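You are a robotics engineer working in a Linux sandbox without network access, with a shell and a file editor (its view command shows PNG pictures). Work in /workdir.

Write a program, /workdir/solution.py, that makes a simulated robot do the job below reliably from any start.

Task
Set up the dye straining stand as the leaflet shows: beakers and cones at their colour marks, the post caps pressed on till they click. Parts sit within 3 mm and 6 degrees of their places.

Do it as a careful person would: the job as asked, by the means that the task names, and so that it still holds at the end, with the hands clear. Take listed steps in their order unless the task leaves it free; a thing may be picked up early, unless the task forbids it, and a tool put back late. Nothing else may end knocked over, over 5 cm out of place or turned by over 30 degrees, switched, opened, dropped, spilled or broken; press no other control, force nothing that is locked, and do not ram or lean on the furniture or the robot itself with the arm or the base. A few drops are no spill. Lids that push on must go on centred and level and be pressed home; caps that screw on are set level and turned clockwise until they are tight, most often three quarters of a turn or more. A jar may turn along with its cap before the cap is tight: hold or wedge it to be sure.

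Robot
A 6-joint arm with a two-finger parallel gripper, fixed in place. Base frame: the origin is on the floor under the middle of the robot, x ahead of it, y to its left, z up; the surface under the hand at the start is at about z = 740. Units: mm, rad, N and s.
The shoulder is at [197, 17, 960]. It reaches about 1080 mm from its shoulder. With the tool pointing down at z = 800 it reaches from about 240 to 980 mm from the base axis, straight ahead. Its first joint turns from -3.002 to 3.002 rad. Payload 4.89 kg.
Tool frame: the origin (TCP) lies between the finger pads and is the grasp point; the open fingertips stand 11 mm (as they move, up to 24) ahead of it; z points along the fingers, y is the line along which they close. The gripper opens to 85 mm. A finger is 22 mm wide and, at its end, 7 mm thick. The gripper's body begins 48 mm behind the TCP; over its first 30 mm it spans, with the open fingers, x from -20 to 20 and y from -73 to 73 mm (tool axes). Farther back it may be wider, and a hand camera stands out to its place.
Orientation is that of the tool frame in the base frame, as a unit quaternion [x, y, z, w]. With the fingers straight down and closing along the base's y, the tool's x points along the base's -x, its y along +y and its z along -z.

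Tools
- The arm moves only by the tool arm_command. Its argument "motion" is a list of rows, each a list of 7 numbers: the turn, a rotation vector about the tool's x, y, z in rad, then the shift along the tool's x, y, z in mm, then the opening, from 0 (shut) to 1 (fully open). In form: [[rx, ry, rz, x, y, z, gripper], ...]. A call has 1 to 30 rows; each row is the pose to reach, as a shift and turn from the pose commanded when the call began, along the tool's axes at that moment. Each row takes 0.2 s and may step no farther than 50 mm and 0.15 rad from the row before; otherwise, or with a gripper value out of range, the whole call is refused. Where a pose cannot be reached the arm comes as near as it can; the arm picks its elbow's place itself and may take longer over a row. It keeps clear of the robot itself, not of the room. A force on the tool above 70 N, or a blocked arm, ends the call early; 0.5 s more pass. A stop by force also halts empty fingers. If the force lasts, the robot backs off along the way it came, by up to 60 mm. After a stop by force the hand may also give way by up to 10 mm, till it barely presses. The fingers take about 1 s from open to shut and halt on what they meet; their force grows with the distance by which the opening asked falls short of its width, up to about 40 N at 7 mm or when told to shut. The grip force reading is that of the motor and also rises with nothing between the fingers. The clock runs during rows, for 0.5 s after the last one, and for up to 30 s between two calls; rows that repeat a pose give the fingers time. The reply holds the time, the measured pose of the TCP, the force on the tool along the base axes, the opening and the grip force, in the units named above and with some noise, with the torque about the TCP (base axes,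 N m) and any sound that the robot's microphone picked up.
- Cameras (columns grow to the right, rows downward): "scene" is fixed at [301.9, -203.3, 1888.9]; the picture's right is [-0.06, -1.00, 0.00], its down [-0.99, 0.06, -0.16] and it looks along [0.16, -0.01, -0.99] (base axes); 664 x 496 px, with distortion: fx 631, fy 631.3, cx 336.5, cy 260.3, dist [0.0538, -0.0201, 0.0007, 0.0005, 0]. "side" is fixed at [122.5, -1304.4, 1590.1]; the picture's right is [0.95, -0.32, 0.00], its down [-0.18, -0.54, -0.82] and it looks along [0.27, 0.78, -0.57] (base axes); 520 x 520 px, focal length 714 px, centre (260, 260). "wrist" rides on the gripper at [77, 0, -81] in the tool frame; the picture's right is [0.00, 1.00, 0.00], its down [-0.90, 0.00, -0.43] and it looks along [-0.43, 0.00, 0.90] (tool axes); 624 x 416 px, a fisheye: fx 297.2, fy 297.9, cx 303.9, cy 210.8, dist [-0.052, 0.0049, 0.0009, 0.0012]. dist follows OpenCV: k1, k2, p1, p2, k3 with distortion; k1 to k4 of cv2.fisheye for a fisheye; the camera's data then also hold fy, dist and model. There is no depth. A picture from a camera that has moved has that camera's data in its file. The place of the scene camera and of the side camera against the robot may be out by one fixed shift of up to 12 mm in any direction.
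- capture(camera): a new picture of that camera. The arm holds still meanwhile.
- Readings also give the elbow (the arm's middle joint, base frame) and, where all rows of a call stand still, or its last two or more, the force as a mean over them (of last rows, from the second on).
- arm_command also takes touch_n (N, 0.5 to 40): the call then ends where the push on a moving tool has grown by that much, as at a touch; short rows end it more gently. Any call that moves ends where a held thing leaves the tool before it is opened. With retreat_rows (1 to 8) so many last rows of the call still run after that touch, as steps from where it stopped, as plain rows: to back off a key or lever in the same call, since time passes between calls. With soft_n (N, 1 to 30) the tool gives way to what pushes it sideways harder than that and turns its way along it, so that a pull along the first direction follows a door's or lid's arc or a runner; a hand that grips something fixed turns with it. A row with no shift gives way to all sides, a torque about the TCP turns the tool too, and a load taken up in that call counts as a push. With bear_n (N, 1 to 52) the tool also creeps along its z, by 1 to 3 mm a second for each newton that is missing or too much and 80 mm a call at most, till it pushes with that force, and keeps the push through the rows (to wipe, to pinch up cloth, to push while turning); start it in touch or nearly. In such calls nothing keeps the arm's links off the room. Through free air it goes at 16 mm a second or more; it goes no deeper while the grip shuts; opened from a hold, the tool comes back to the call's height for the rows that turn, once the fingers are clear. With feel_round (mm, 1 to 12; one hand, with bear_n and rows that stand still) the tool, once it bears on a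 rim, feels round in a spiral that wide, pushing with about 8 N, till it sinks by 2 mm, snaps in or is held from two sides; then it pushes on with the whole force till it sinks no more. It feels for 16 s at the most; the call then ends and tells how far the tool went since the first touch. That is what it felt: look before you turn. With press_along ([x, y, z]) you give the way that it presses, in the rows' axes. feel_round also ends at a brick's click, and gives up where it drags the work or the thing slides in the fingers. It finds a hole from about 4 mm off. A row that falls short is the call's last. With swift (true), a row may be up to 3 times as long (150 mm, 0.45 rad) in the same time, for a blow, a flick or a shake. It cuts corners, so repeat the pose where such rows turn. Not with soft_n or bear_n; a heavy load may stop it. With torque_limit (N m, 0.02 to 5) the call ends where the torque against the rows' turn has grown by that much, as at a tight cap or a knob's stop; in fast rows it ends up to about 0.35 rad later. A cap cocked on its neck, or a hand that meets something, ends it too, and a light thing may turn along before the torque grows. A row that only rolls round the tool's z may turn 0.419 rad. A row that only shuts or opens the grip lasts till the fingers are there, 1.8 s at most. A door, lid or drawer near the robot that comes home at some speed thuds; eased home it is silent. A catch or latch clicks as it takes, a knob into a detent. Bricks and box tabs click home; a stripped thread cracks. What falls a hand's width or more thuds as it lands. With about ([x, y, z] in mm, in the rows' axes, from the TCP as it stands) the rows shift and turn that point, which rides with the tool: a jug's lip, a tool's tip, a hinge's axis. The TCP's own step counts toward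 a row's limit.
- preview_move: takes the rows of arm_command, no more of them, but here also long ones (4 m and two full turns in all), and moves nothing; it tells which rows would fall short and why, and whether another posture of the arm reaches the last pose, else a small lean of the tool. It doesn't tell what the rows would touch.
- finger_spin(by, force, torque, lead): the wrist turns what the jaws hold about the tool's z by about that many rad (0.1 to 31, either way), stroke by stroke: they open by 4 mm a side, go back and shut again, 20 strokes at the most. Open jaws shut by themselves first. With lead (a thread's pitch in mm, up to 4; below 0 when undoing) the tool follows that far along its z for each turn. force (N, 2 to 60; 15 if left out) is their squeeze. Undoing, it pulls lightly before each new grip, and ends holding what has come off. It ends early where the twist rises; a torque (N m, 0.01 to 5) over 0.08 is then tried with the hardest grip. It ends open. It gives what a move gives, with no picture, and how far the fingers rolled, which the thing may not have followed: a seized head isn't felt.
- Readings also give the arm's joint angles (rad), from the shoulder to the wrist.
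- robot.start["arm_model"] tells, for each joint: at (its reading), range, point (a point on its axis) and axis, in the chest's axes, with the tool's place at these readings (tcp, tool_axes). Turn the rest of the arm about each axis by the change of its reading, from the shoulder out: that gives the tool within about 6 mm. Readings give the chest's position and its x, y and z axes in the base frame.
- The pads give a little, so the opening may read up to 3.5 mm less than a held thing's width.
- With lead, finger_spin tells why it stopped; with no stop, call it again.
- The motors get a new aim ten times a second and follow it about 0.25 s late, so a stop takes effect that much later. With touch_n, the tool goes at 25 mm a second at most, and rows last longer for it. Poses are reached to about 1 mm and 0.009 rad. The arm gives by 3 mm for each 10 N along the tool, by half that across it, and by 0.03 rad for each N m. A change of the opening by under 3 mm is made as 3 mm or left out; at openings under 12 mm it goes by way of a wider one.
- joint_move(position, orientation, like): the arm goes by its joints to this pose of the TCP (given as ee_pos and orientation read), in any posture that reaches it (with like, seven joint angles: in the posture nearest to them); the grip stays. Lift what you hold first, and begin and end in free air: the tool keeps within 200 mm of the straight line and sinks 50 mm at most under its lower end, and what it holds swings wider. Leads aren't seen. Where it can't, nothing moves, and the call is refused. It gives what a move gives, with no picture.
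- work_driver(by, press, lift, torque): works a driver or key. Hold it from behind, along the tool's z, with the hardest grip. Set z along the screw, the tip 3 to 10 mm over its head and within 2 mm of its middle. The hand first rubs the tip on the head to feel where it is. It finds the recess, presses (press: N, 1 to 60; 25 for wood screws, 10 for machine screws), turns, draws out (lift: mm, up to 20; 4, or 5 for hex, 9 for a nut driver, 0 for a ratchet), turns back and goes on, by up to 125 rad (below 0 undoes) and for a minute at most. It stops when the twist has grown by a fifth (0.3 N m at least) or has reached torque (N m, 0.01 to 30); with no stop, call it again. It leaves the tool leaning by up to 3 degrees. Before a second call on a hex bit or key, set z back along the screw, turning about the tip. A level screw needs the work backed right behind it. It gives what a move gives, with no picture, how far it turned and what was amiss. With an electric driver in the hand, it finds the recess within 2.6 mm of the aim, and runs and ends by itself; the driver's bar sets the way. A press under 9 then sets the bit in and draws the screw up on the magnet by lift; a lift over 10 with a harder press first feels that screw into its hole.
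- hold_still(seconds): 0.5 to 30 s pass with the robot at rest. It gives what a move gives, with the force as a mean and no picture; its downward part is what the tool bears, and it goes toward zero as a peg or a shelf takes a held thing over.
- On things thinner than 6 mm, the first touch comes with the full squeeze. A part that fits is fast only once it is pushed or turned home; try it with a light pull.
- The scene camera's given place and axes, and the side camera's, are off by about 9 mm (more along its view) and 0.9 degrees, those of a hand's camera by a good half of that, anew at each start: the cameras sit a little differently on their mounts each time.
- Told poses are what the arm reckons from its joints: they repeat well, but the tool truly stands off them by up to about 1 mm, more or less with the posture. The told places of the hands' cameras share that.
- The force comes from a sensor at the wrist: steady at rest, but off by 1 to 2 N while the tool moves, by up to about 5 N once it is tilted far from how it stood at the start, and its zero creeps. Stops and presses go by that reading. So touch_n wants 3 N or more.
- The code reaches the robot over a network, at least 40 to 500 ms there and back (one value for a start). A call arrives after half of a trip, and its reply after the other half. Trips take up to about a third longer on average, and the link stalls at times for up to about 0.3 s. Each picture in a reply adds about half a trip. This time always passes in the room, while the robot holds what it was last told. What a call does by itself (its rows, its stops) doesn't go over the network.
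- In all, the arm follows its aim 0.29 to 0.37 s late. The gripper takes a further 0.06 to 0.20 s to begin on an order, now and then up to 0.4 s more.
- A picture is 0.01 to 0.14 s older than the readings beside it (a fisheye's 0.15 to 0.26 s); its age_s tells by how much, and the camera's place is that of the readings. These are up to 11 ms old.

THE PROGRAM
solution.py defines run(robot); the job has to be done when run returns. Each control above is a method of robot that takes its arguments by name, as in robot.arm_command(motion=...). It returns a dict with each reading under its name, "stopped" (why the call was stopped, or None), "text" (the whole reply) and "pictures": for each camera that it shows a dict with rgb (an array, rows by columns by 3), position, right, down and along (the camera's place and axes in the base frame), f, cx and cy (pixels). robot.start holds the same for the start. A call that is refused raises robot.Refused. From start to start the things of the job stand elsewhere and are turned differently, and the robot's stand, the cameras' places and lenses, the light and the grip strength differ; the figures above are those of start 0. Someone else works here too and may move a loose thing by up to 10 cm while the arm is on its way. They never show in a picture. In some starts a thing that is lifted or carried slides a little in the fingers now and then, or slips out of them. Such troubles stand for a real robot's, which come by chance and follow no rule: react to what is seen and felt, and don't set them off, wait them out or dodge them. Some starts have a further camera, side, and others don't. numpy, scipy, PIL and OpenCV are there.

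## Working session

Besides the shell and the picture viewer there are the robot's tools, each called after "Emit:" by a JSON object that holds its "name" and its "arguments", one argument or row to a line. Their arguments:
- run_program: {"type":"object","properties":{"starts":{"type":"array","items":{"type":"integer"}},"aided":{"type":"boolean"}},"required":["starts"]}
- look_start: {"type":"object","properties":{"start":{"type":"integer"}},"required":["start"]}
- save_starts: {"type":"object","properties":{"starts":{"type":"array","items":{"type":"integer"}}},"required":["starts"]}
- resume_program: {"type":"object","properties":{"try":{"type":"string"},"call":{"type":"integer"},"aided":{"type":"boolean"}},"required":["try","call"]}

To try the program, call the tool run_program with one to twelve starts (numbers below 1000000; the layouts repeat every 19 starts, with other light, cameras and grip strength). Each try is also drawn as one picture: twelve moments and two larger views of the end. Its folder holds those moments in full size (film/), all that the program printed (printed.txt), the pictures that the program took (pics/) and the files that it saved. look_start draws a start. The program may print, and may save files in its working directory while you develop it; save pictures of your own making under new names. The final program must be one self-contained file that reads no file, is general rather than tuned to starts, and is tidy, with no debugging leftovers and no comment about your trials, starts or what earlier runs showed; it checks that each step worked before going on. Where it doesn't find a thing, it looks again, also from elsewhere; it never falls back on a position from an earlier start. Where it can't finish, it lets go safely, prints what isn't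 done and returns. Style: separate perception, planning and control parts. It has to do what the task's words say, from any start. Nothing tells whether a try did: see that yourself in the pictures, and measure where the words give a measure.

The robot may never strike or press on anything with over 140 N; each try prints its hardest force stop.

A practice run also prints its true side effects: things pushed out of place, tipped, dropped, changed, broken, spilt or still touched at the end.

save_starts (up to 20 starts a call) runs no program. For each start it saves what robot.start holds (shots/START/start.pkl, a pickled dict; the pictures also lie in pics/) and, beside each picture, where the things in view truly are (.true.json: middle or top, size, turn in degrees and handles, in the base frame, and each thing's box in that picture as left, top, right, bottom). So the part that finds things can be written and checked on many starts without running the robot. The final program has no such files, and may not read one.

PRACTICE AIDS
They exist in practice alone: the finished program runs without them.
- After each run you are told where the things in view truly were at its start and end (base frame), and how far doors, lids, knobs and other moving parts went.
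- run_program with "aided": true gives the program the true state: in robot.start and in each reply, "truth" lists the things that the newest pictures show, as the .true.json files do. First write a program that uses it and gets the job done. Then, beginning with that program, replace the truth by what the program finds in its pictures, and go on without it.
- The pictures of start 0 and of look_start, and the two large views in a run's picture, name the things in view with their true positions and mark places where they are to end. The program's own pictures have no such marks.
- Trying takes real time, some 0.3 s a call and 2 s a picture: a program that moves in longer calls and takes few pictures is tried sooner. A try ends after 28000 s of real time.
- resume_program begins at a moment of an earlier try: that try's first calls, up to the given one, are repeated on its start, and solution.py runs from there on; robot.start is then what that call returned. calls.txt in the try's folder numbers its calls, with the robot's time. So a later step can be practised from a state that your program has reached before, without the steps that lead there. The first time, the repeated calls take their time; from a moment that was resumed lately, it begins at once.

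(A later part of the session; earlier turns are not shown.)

View /workdir/tmp/leaf0.png

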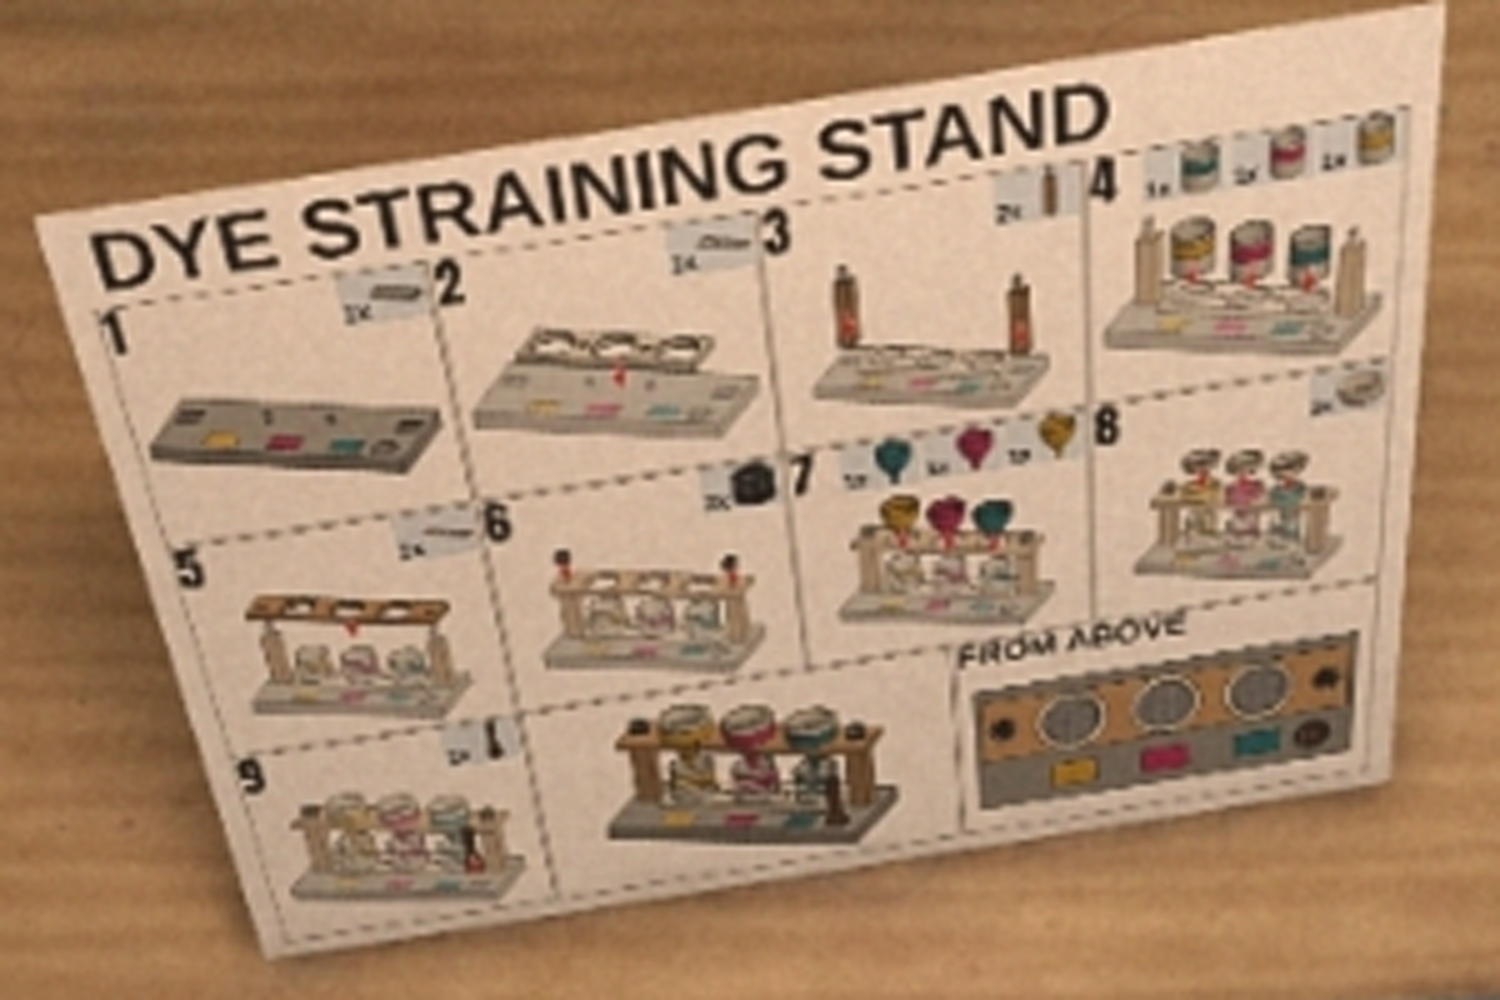

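View /workdir/tmp/s0.png

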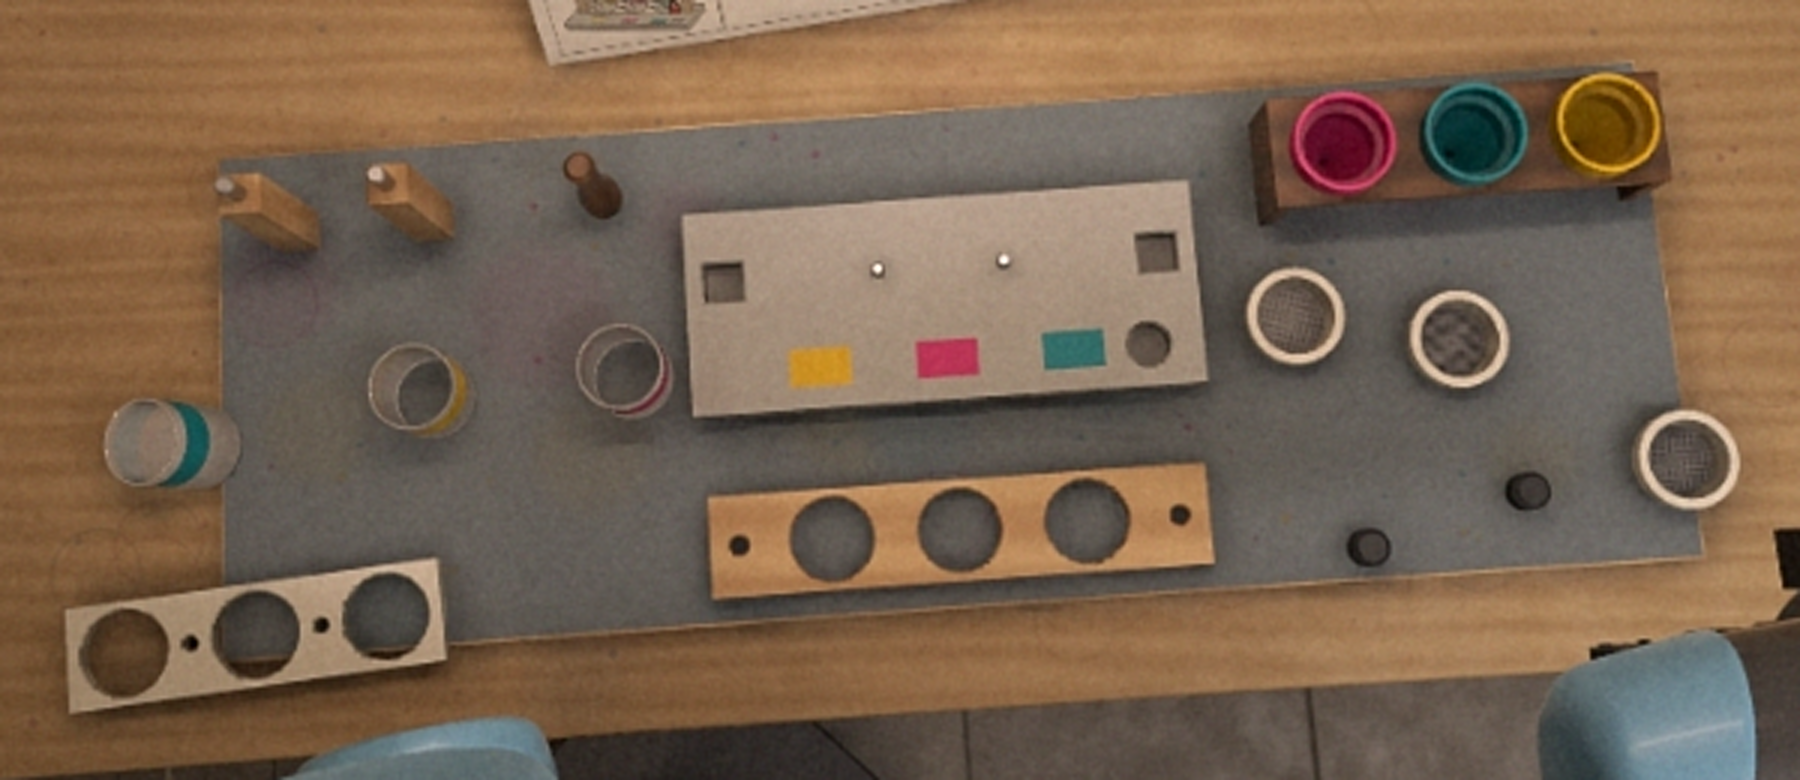

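View /workdir/tmp/m0.png

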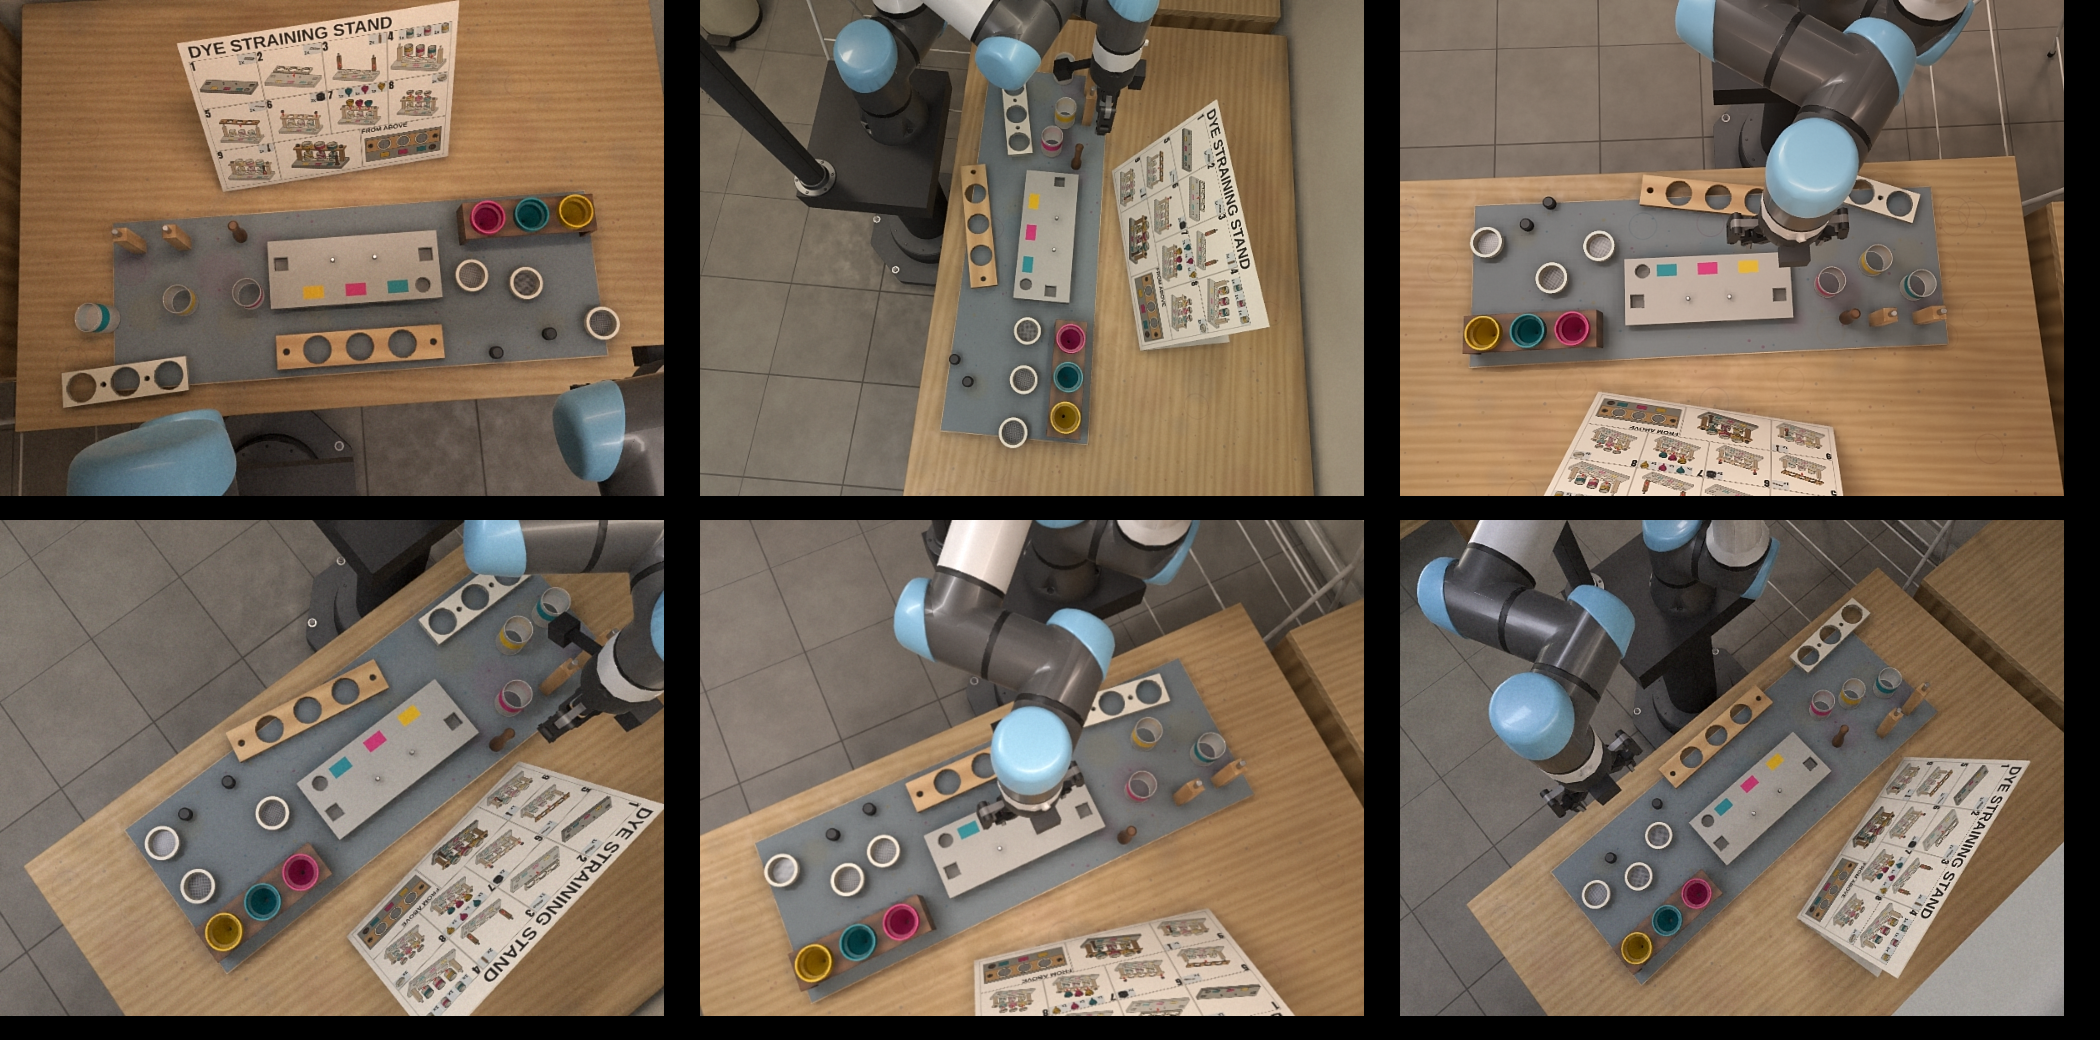

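View /workdir/tmp/m6.png

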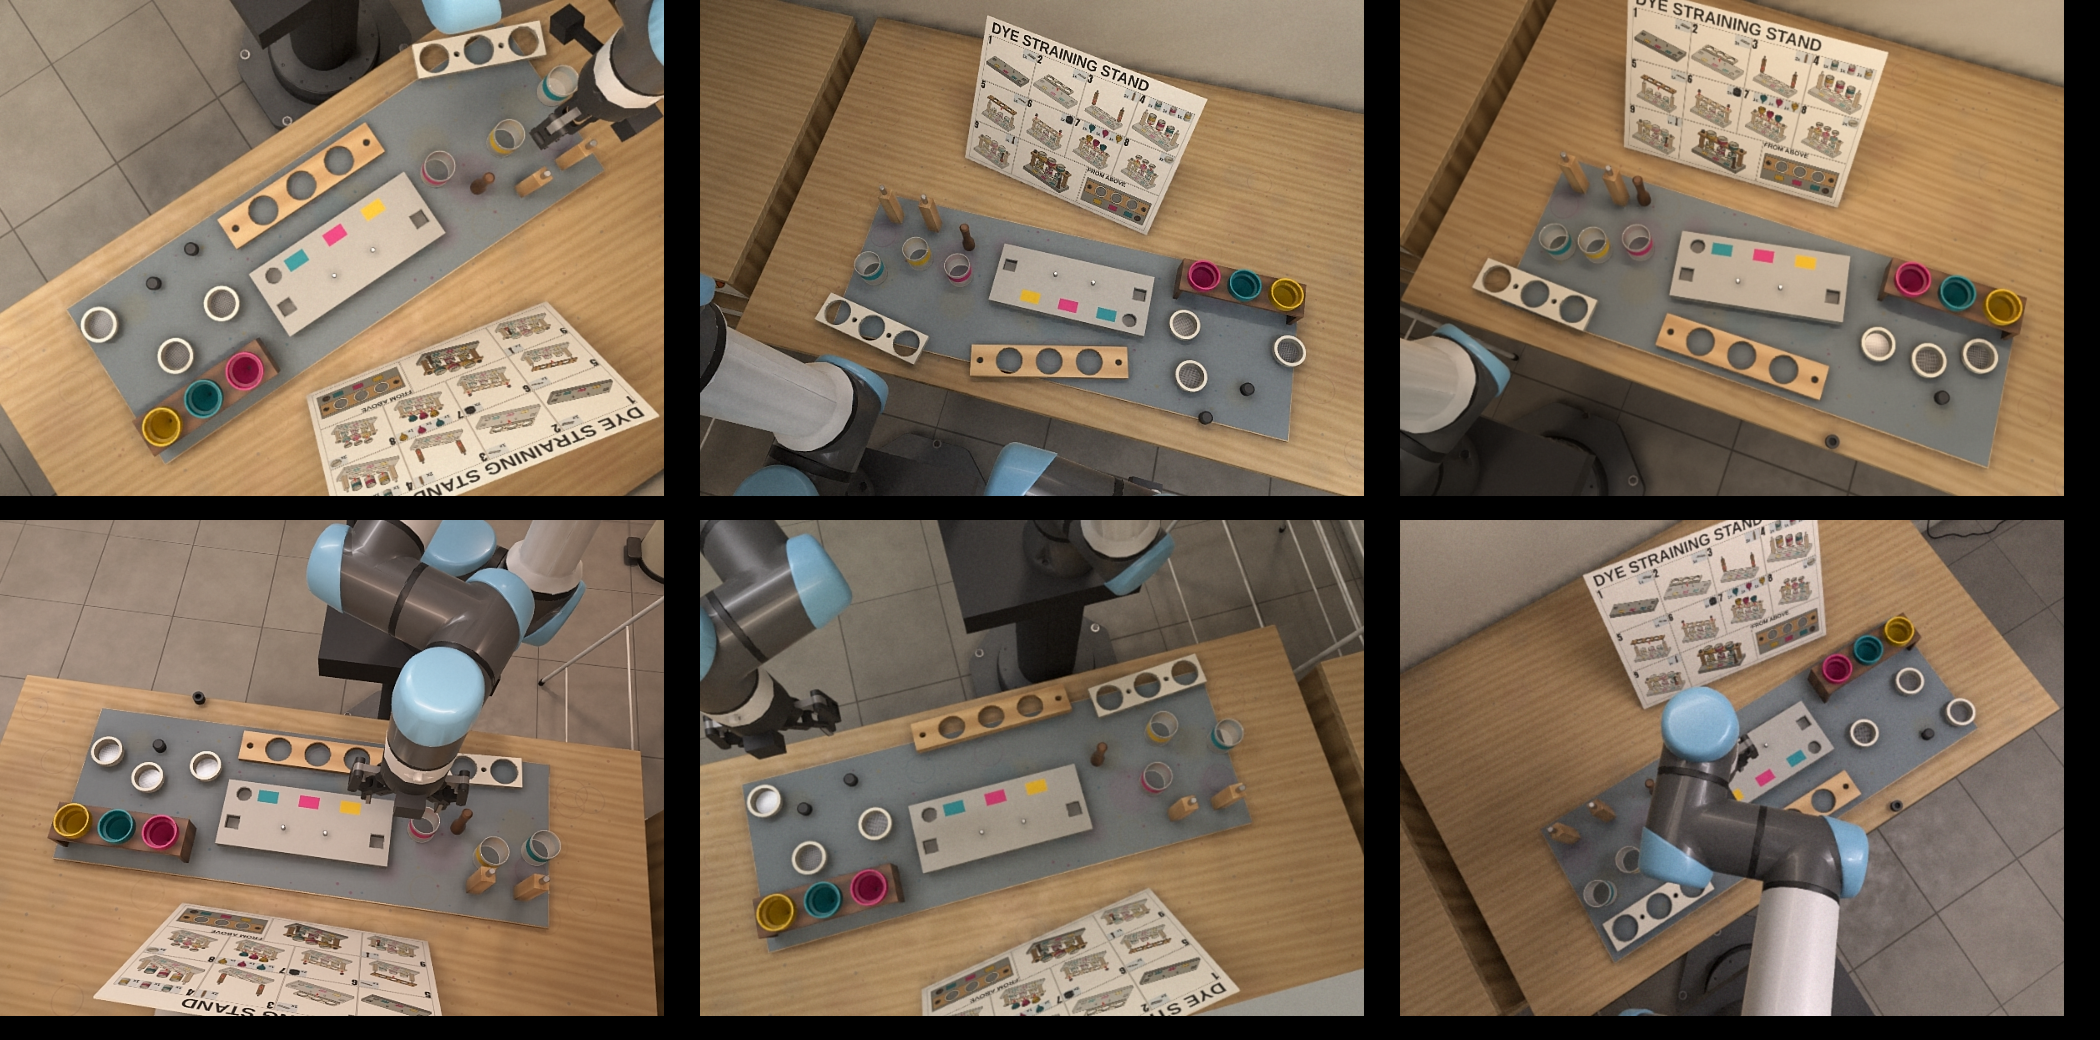

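View /workdir/tmp/m12.png

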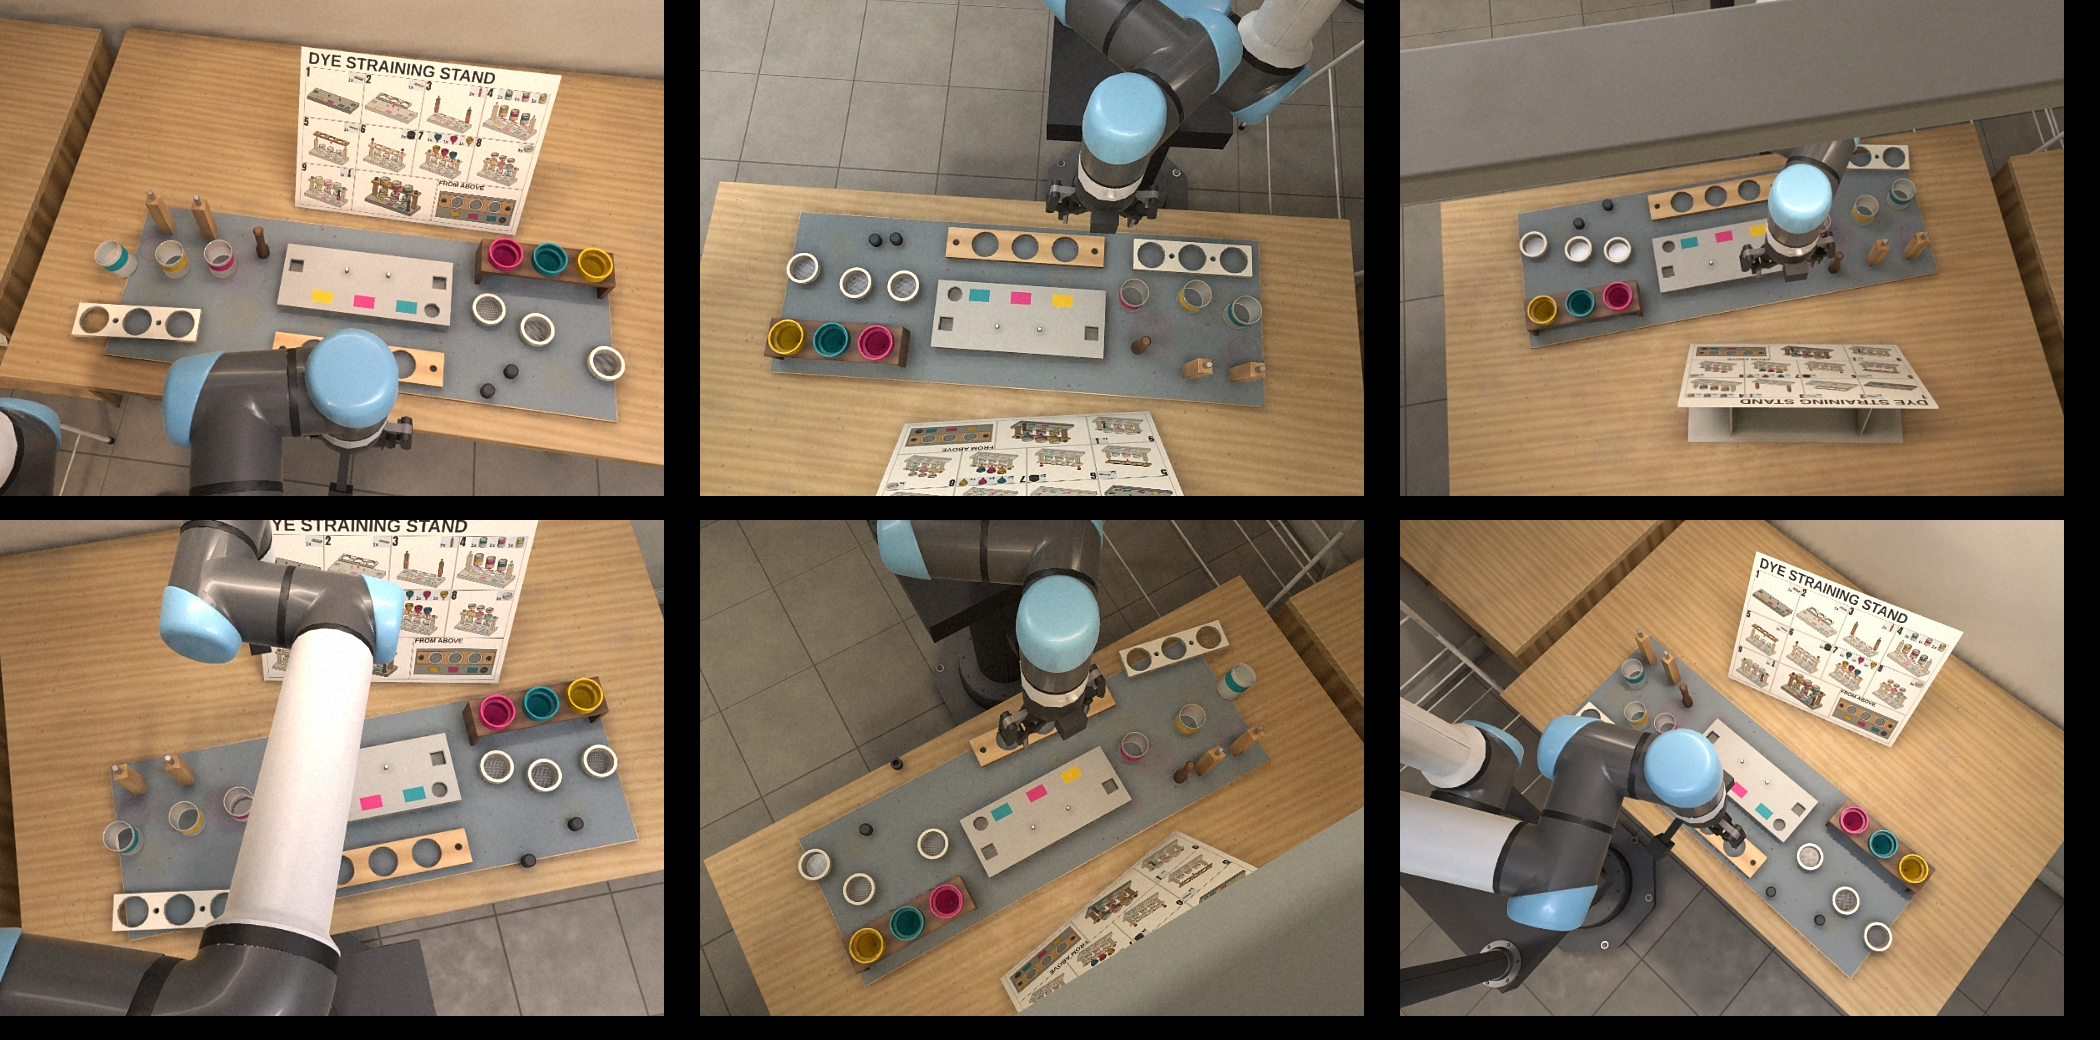

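```bash
cd /workdir; cat > tmp/truth.py <<'E'
import json,pickle,glob,numpy as np
def truth(i):
    out=[]
    for c in ['scene','side','wrist']:
        try: th=json.load(open(f'/workdir/shots/{i}/pics/000_{c}.true.json'))['things']
        except FileNotFoundError: continue
        for t in th:
            if not any(o['name']==t['name'] and o['centre']==t['centre'] for o in out): out.append(t)
    return out
E
python3 -c "
import sys; sys.path.insert(0,'tmp')
from truth import *
short={'stand base':'B','well plate':'W','bridge':'Br','square post':'P','mesh sieve':'S','pestle':'Pe','post cap':'C'}
for i in range(19):
    s=pickle.load(open(f'shots/{i}/start.pkl','rb'))
    T=sorted(truth(i),key=lambda t:t['name'])
    print(i,s['ee_pos'],s['orientation'],'sh',s['arm_model']['point'][1], s['chest position'],list(s['pictures']),len(T))
    print('   ',' | '.join(f\"{short.get(t['name'],t['name'][0]+t['name'].split()[-1][0])} {int(t['centre'][0])},{int(t['centre'][1])},{int(t['foot_top_z'][0])}\"+(f\" y{int(t['yaw'])}\" if t['name'] in ('stand base','well plate','bridge','square post') else '')+(f\" T{t['tilt']}\" if t['tilt'] else '') for t in T))
"
```

```text
0 [263.4, -545.4, 1062.3] [-0.001, 1.0, -0.001, 0.0] sh [196.9, 17.1, 0.0] [0.2, 0.1, 959.9] ['scene', 'wrist', 'side'] 16
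    Br 348,-240,749 y-90 | S 458,-445,749 | S 439,-538,749 | S 361,-659,749 | Pe 559,-40,749 | pb 450,-54,749 | pc 549,-470,755 | C 323,-475,749 | P 551,141,749 y-90 | P 551,61,749 y-90 | B 483,-240,749 y-90 | tb 426,207,737 T17 | tc 549,-544,755 | W 316,166,749 y-86 | yb 446,63,749 | yc 549,-618,755
1 [510.6, -59.3, 990.7] [0.0, 1.0, 0.0, -0.001] sh [117.6, 125.4, 0.0] [0.1, -0.0, 960.0] ['scene', 'wrist', 'side'] 16
    Br 274,-227,749 y102 | S 407,-457,749 | S 409,-556,749 | S 398,-658,749 | Pe 483,-57,749 | pb 422,-17,749 | pc 495,-471,755 | C 262,-528,749 | P 500,140,749 y-90 | P 500,60,749 y-90 | B 430,-240,749 y-90 | tb 435,181,749 | tc 495,-545,755 | W 331,59,749 y101 | yb 447,60,749 | yc 495,-619,755
2 [513.6, -130.8, 1085.7] [0.0, 1.0, 0.0, 0.0] sh [134.3, 116.3, 0.0] [-0.1, 0.1, 960.0] ['scene', 'wrist', 'side'] 16
    Br 358,-215,749 y-98 | S 443,-436,749 | S 498,-521,749 | S 427,-638,749 | Pe 594,7,749 | pb 531,-22,749 | pc 595,-471,755 | C 355,-529,749 | P 600,140,749 y-90 | P 600,60,749 y-90 | B 530,-240,749 y-90 | tb 543,135,749 | tc 595,-545,755 | W 360,54,749 y-110 | yb 495,63,749 | yc 595,-619,755
3 [555.2, -204.7, 1027.0] [0.0, 1.0, -0.001, 0.001] sh [142.9, 110.3, 0.0] [-0.0, 0.0, 960.0] ['scene', 'wrist', 'side'] 16
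    Br 277,-446,749 y-100 | S 385,-602,749 | S 407,-771,749 | S 313,-777,749 | Pe 524,-225,749 | pb 480,-160,749 | pc 495,-621,755 | C 295,-630,749 | P 500,-10,749 y-90 | P 500,-90,749 y-90 | B 430,-390,749 y-90 | tb 395,-5,749 | tc 495,-695,755 | W 295,-85,749 y-90 | yb 395,-87,749 | yc 495,-769,755
4 [488.5, -262.5, 1006.7] [-0.001, 1.0, -0.001, 0.0] sh [160.8, 94.2, 0.0] [0.1, 0.0, 960.0] ['scene', 'wrist', 'side'] 16
    Br 345,-290,749 y-90 | S 415,-514,749 | S 435,-588,749 | S 372,-685,749 | Pe 571,-116,749 | pb 504,-54,749 | pc 545,-521,755 | C 332,-511,749 | P 550,90,749 y-90 | P 550,10,749 y-90 | B 480,-290,749 y-90 | tb 492,89,749 | tc 545,-595,755 | W 334,-23,749 y-97 | yb 420,1,749 | yc 545,-669,755
5 [414.7, -411.3, 1100.3] [-0.001, 1.0, 0.0, 0.0] sh [183.5, 61.5, 0.0] [-0.0, -0.1, 959.9] ['scene', 'wrist', 'side'] 16
    Br 366,-168,749 y92 | S 455,-405,749 | S 493,-488,749 | S 463,-574,749 | Pe 553,21,749 | pb 473,46,749 | pc 602,-420,755 | C 398,-364,749 | P 602,191,749 y-89 | P 602,111,749 y-89 | B 535,-190,749 y-89 | tb 531,188,749 | tc 603,-494,755 | W 356,189,749 y93 | yb 497,113,749 | yc 603,-568,755
6 [560.2, 10.9, 1068.5] [0.0, 1.0, 0.0, 0.0] sh [94.0, 133.7, 0.0] [0.1, 0.0, 959.8] ['scene', 'wrist', 'side'] 16
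    Br 395,-290,749 y-90 | S 485,-502,749 | S 405,-682,749 | S 514,-608,749 | Pe 557,-51,749 | pb 498,-95,749 | pc 595,-521,755 | C 383,-496,749 | P 600,90,749 y-90 | P 600,10,749 y-90 | B 530,-290,749 y-90 | tb 493,140,748 T2 | tc 595,-595,755 | W 370,77,749 y67 | yb 517,23,749 | yc 595,-669,755
7 [157.0, -433.1, 1029.7] [0.0, 1.0, 0.0, 0.0] sh [197.5, -11.9, 0.0] [-0.3, -0.2, 959.9] ['scene', 'wrist', 'side'] 16
    Br 387,-286,749 y103 | S 515,-516,749 | S 424,-542,749 | S 514,-708,749 | Pe 576,-75,749 | pb 511,-76,749 | pc 599,-526,755 | C 359,-580,749 | P 598,85,749 y-89 | P 599,5,749 y-89 | B 532,-296,749 y-89 | tb 473,88,749 | tc 600,-600,755 | W 366,53,749 y80 | yb 524,11,749 | yc 601,-674,755
8 [35.3, -548.6, 1056.5] [0.0, 1.0, 0.0, 0.0] sh [192.2, -39.7, 0.0] [0.1, -0.1, 960.0] ['scene', 'wrist', 'side'] 16
    Br 391,-391,749 y-90 | S 483,-602,749 | S 483,-688,749 | S 518,-766,749 | Pe 606,-129,749 | pb 517,-157,749 | pc 593,-620,755 | C 307,-574,740 T180 | P 593,-9,749 y-90 | P 594,-89,749 y-90 | B 532,-378,749 y100 | tb 473,-22,749 | tc 593,-694,755 | W 377,-16,749 y-93 | yb 489,-87,749 | yc 594,-768,755
9 [503.2, -42.0, 1017.0] [-0.002, 1.0, 0.0, 0.0] sh [113.8, 127.1, 0.0] [0.0, -0.1, 960.1] ['scene', 'wrist', 'side'] 16
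    Br 345,-190,749 y-90 | S 399,-389,749 | S 435,-488,749 | S 395,-574,749 | Pe 449,77,749 | pb 460,14,749 | pc 545,-421,755 | C 255,-438,740 T180 | P 550,190,749 y-90 | P 550,110,749 y-90 | B 480,-190,749 y-90 | tb 473,214,749 | tc 545,-495,755 | W 335,80,749 y-87 | yb 496,131,749 | yc 545,-569,755
10 [402.0, -474.1, 1045.2] [-0.001, 1.0, 0.0, 0.0] sh [187.5, 52.9, 0.0] [0.0, -0.1, 960.1] ['scene', 'wrist', 'side'] 16
    Br 345,-211,740 y-89 T14 | S 485,-452,749 | S 514,-571,749 | S 397,-628,749 | Pe 470,-46,749 | pb 535,38,749 | pc 595,-471,755 | C 395,-480,749 | P 600,140,749 y-90 | P 600,60,749 y-90 | B 530,-240,749 y-90 | tb 492,180,749 | tc 595,-545,755 | W 358,82,749 y94 | yb 450,75,749 | yc 595,-619,755
11 [446.6, -180.9, 1015.9] [-0.001, 1.0, 0.0, -0.001] sh [154.8, 100.3, 0.0] [-0.0, 0.0, 959.8] ['scene', 'wrist', 'side'] 16
    Br 345,-290,749 y-90 | S 415,-510,749 | S 456,-652,749 | S 347,-699,749 | Pe 540,-93,749 | pb 460,-69,749 | pc 545,-521,755 | C 259,-483,740 T180 | P 550,90,749 y-90 | P 550,10,749 y-90 | B 480,-290,749 y-90 | tb 423,92,749 | tc 545,-595,755 | W 345,15,749 y-90 | yb 445,13,749 | yc 545,-669,755
12 [277.7, -390.3, 996.4] [0.0, 1.0, -0.001, 0.0] sh [195.1, 28.0, 0.0] [-0.1, 0.1, 959.9] ['scene', 'wrist', 'side'] 16
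    Br 445,-390,749 y-90 | S 561,-606,749 | S 535,-688,749 | S 491,-800,749 | Pe 624,-195,749 | pb 589,-127,749 | pc 645,-621,755 | C 420,-609,749 | P 650,-10,749 y-90 | P 650,-90,749 y-90 | B 580,-390,749 y-90 | tb 566,57,737 T16 | tc 645,-695,755 | W 461,-5,749 y-86 | yb 577,-44,749 | yc 645,-769,755
13 [418.9, -126.7, 1007.3] [-0.001, 1.0, 0.0, -0.001] sh [148.8, 105.7, 0.0] [0.1, 0.2, 959.9] ['scene', 'wrist', 'side'] 16
    Br 395,-240,749 y-90 | S 485,-452,749 | S 485,-538,749 | S 464,-637,749 | Pe 565,-29,749 | pb 478,-44,749 | pc 595,-471,755 | C 395,-480,749 | P 600,140,749 y-90 | P 600,60,749 y-90 | B 530,-240,749 y-90 | tb 495,145,749 | tc 595,-545,755 | W 395,65,749 y-90 | yb 473,62,749 | yc 595,-619,755
14 [556.2, -163.5, 1073.7] [-0.001, 1.0, 0.0, 0.0] sh [135.4, 115.6, 0.0] [0.2, -0.0, 959.8] ['scene', 'wrist', 'side'] 16
    Br 286,-246,749 y-89 | S 376,-469,749 | S 362,-549,749 | S 336,-641,749 | Pe 485,-26,749 | pb 395,-45,749 | pc 492,-472,755 | C 268,-479,749 | P 481,139,749 y-89 | P 483,59,749 y-89 | B 421,-242,749 y-89 | tb 354,144,749 | tc 493,-546,755 | W 244,83,749 y79 | yb 378,60,749 | yc 495,-620,755
15 [618.6, -65.9, 1027.4] [0.0, 1.0, 0.0, 0.0] sh [108.4, 129.2, 0.0] [0.1, 0.0, 959.8] ['scene', 'wrist', 'side'] 16
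    Br 295,-190,749 y-90 | S 415,-413,749 | S 385,-488,749 | S 391,-586,749 | Pe 523,-136,749 | pb 431,24,749 | pc 495,-421,755 | C 251,-426,749 | P 500,190,749 y-90 | P 500,110,749 y-90 | B 430,-190,749 y-90 | tb 412,220,749 | tc 495,-495,755 | W 283,151,749 y-99 | yb 424,114,749 | yc 495,-569,755
16 [532.0, -159.2, 1087.3] [-0.001, 1.0, 0.0, 0.001] sh [137.8, 114.0, 0.0] [-0.1, -0.0, 960.2] ['scene', 'wrist', 'side'] 16
    Br 429,-111,749 y-94 | S 536,-405,749 | S 542,-557,749 | S 463,-608,749 | Pe 651,61,749 | pb 565,7,749 | pc 645,-426,755 | C 360,-396,740 T180 | P 659,185,749 y-91 | P 658,105,749 y-91 | B 584,-194,749 y-91 | tb 547,250,736 T20 | tc 644,-500,755 | W 423,193,749 y79 | yb 570,128,749 | yc 643,-574,755
17 [381.4, -326.8, 1061.8] [0.0, 1.0, 0.001, 0.0] sh [182.4, 63.8, 0.0] [-0.2, 0.1, 960.0] ['scene', 'wrist', 'side'] 16
    Br 395,-290,749 y-90 | S 485,-502,749 | S 464,-615,749 | S 451,-707,749 | Pe 577,-55,749 | pb 495,-69,749 | pc 595,-521,755 | C 374,-487,749 | P 600,90,749 y-90 | P 600,10,749 y-90 | B 530,-290,749 y-90 | tb 542,80,749 | tc 595,-595,755 | W 395,15,749 y-90 | yb 471,1,749 | yc 595,-669,755
18 [324.1, -526.9, 1037.8] [0.0, 1.0, 0.0, 0.0] sh [194.2, 32.1, 0.0] [-0.1, 0.1, 960.0] ['scene', 'wrist', 'side'] 16
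    Br 445,-190,749 y-90 | S 455,-386,749 | S 560,-457,749 | S 551,-569,749 | Pe 635,60,749 | pb 545,31,749 | pc 645,-421,755 | C 424,-476,749 | P 650,190,749 y-90 | P 650,110,749 y-90 | B 580,-190,749 y-90 | tb 589,239,749 | tc 645,-495,755 | W 431,173,749 y-118 | yb 558,106,749 | yc 645,-569,755
```

```bash
cd /workdir; python3 -c "
import pickle,numpy as np
from scipy.spatial.transform import Rotation as Ro
np.set_printoptions(precision=3,suppress=True)
for i in range(19):
    s=pickle.load(open(f'shots/{i}/start.pkl','rb'))
    R=Ro.from_quat(s['orientation']).as_matrix(); p=np.array(s['ee_pos']); w=s['pictures']['wrist']
    print(i,(R.T@(w['position']-p)).round(1),R.T@w['right'],R.T@w['along'],w['rgb'].shape,w['f'],w['cx'],w['cy'],w.get('model'),w.get('dist'))
for i in range(19):
    s=pickle.load(open(f'shots/{i}/start.pkl','rb'));w=s['pictures']['scene'];d=s['pictures']['side']
    print(i,w['position'],w['f'],w.get('model'),d['position'],d['f'],s['joint angles'],s['opening'])
import cv2
ims=[cv2.resize(cv2.imread(f'shots/{i}/pics/000_wrist.png'),(468,312),interpolation=cv2.INTER_AREA) for i in range(16)]
cv2.imwrite('tmp/w.png',np.vstack([np.hstack(ims[k:k+4]) for k in range(0,16,4)]))
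"
```

```text
0 [ 76.3   0.5 -81.1] [-0.     1.    -0.001] [-0.43   0.001  0.903] (416, 624, 3) 297.2 303.9 210.8 fisheye [-0.052  0.005  0.001  0.001]
1 [ 76.   -0.7 -81. ] [-0.     1.    -0.001] [-0.432  0.001  0.902] (416, 624, 3) 297.2 303.9 210.8 fisheye [-0.052  0.005  0.001  0.001]
2 [ 77.2  -0.8 -81.1] [0.001 1.    0.001] [-0.43  -0.     0.903] (416, 624, 3) 297.2 303.9 210.8 fisheye [-0.052  0.005  0.001  0.001]
3 [ 76.3   0.6 -81.3] [ 0.  1. -0.] [-0.43   0.     0.903] (416, 624, 3) 297.2 303.9 210.8 fisheye [-0.052  0.005  0.001  0.001]
4 [ 77.8  -0.3 -80.8] [-0.001  1.    -0.001] [-0.432  0.001  0.902] (416, 624, 3) 297.2 303.9 210.8 fisheye [-0.052  0.005  0.001  0.001]
5 [ 77.4  -0.  -81.1] [-0.     1.    -0.001] [-0.43   0.     0.903] (416, 624, 3) 297.2 303.9 210.8 fisheye [-0.052  0.005  0.001  0.001]
6 [ 77.6  -0.1 -81.3] [-0.001  1.     0.001] [-0.43  -0.001  0.903] (416, 624, 3) 297.2 303.9 210.8 fisheye [-0.052  0.005  0.001  0.001]
7 [ 77.2  -0.8 -81.1] [0. 1. 0.] [-0.429 -0.     0.903] (416, 624, 3) 297.2 303.9 210.8 fisheye [-0.052  0.005  0.001  0.001]
8 [ 76.7  -0.5 -81.2] [-0.  1.  0.] [-0.431 -0.     0.902] (416, 624, 3) 297.2 303.9 210.8 fisheye [-0.052  0.005  0.001  0.001]
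9 [ 78.1   0.6 -81. ] [-0.001  1.     0.001] [-0.432 -0.002  0.902] (416, 624, 3) 297.2 303.9 210.8 fisheye [-0.052  0.005  0.001  0.001]
10 [ 77.8  -0.9 -80.2] [-0.002  1.    -0.001] [-0.43  -0.     0.903] (416, 624, 3) 297.2 303.9 210.8 fisheye [-0.052  0.005  0.001  0.001]
11 [ 76.1  -0.6 -81. ] [-0.002  1.    -0.   ] [-0.43  -0.     0.903] (416, 624, 3) 297.2 303.9 210.8 fisheye [-0.052  0.005  0.001  0.001]
12 [ 76.   -0.3 -81. ] [-0.001  1.    -0.001] [-0.433  0.001  0.902] (416, 624, 3) 297.2 303.9 210.8 fisheye [-0.052  0.005  0.001  0.001]
13 [ 76.7   0.8 -80.8] [-0.001  1.     0.   ] [-0.43  -0.     0.903] (416, 624, 3) 297.2 303.9 210.8 fisheye [-0.052  0.005  0.001  0.001]
14 [ 76.5  -0.8 -81.2] [-0.001  1.     0.001] [-0.431 -0.001  0.902] (416, 624, 3) 297.2 303.9 210.8 fisheye [-0.052  0.005  0.001  0.001]
15 [ 77.8  -0.4 -80.8] [ 0.     1.    -0.001] [-0.43   0.001  0.903] (416, 624, 3) 297.2 303.9 210.8 fisheye [-0.052  0.005  0.001  0.001]
16 [ 76.    0.2 -80.8] [-0.     1.    -0.001] [-0.43   0.     0.903] (416, 624, 3) 297.2 303.9 210.8 fisheye [-0.052  0.005  0.001  0.001]
17 [ 76.2  -0.5 -81.1] [ 0.     1.    -0.002] [-0.429  0.002  0.903] (416, 624, 3) 297.2 303.9 210.8 fisheye [-0.052  0.005  0.001  0.001]
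18 [ 76.3  -0.6 -81. ] [ 0.001  1.    -0.   ] [-0.43   0.001  0.903] (416, 624, 3) 297.2 303.9 210.8 fisheye [-0.052  0.005  0.001  0.001]
0 [ 301.9 -203.3 1888.9] 631.0 radial [  122.5 -1304.4  1590.1] 714.3 [-1.447, 0.192, 0.0, 1.567, 1.759, 1.571, -1.447] 85.3
1 [ 426.6 -575.7 1777.6] 481.9 radial [   15.2 -1001.3  1856.1] 714.3 [-0.431, -0.065, 0.0, 2.03, 1.965, 1.571, -0.431] 85.1
2 [ 682.4 -205.8 1838.1] 607.8 radial [ 149.8 -860.6 1506.1] 560.5 [-0.569, -0.082, 0.0, 1.798, 1.714, 1.571, -0.569] 85.3
3 [ 536.8 -576.9 1795.9] 613.2 radial [  184.1 -1120.1  1408.3] 501.3 [-0.644, 0.101, 0.0, 1.765, 1.868, 1.571, -0.644] 85.3
4 [ 632.1 -323.3 1823.7] 600.2 radial [  55.5 -911.9 1431.6] 536.9 [-0.819, 0.038, 0.0, 1.887, 1.927, 1.571, -0.82] 85.1
5 [ 690.5 -383.8 1840.3] 529.7 radial [ 116.3  473.3 1518. ] 476.0 [-1.108, 0.087, 0.0, 1.588, 1.676, 1.571, -1.11] 85.2
6 [ 588.7 -341.5 1878.5] 684.3 radial [  41.6 -900.1 1456.8] 532.8 [-0.25, -0.005, 0.0, 1.768, 1.761, 1.571, -0.248] 85.1
7 [ 175.3 -315.6 1818.1] 577.0 radial [  67.9 -929.1 1485. ] 592.7 [-1.656, -0.126, 0.0, 1.981, 1.855, 1.571, -1.656] 85.2
8 [ 212.9 -449.9 1859.7] 636.5 radial [   78.7 -1058.1  1492.3] 597.8 [-1.862, 0.117, 0.0, 1.669, 1.785, 1.571, -1.862] 85.1
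9 [ 765.6 -109.5 1745.2] 567.2 radial [ 204.7 -743.7 1567.2] 531.5 [-0.4, -0.112, 0.0, 2.004, 1.892, 1.571, -0.403] 85.3
10 [ 711.5 -244.1 1828.9] 613.2 radial [ -290.2 -1403.4  1787.9] 714.3 [-1.178, 0.208, 0.0, 1.592, 1.799, 1.571, -1.178] 85.2
11 [ 284.3 -118.5 1798.4] 528.1 radial [ -330.1 -1048.7  1557.6] 672.6 [-0.757, -0.159, 0.0, 2.044, 1.885, 1.573, -0.757] 85.1
12 [ 138.6 -399.5 1785.7] 612.3 radial [  151.3 -1290.9  1738.5] 689.9 [-1.367, -0.089, 0.0, 2.039, 1.951, 1.571, -1.367] 85.1
13 [ 706.8 -189.4 1804.2] 582.9 radial [ 249.7 -948.8 1442.6] 507.7 [-0.698, -0.279, 0.0, 2.159, 1.88, 1.573, -0.7] 85.3
14 [ 872.  -286.2 2138.5] 685.5 radial [-125.4 -798.5 1471. ] 501.9 [-0.578, 0.045, 0.0, 1.702, 1.747, 1.571, -0.579] 85.1
15 [ 197.4  -93.4 1832.6] 632.0 radial [ -88.4 -674.9 1539.2] 495.3 [-0.358, 0.166, 0.0, 1.689, 1.855, 1.571, -0.358] 85.3
16 [ 757.4 -302.6 1862.7] 601.9 radial [ 190.6 -925.1 1397.3] 586.3 [-0.599, -0.019, 0.0, 1.733, 1.716, 1.571, -0.6] 85.3
17 [ 323.  -453.9 1815.5] 475.3 radial [  280.4 -1436.8  2137.3] 714.3 [-1.091, -0.106, 0.0, 1.88, 1.772, 1.571, -1.091] 85.1
18 [ 334.5  -87.2 1845.9] 651.2 radial [ 224.9  553.1 1447.5] 478.6 [-1.337, 0.222, 0.0, 1.593, 1.815, 1.571, -1.337] 85.2
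```

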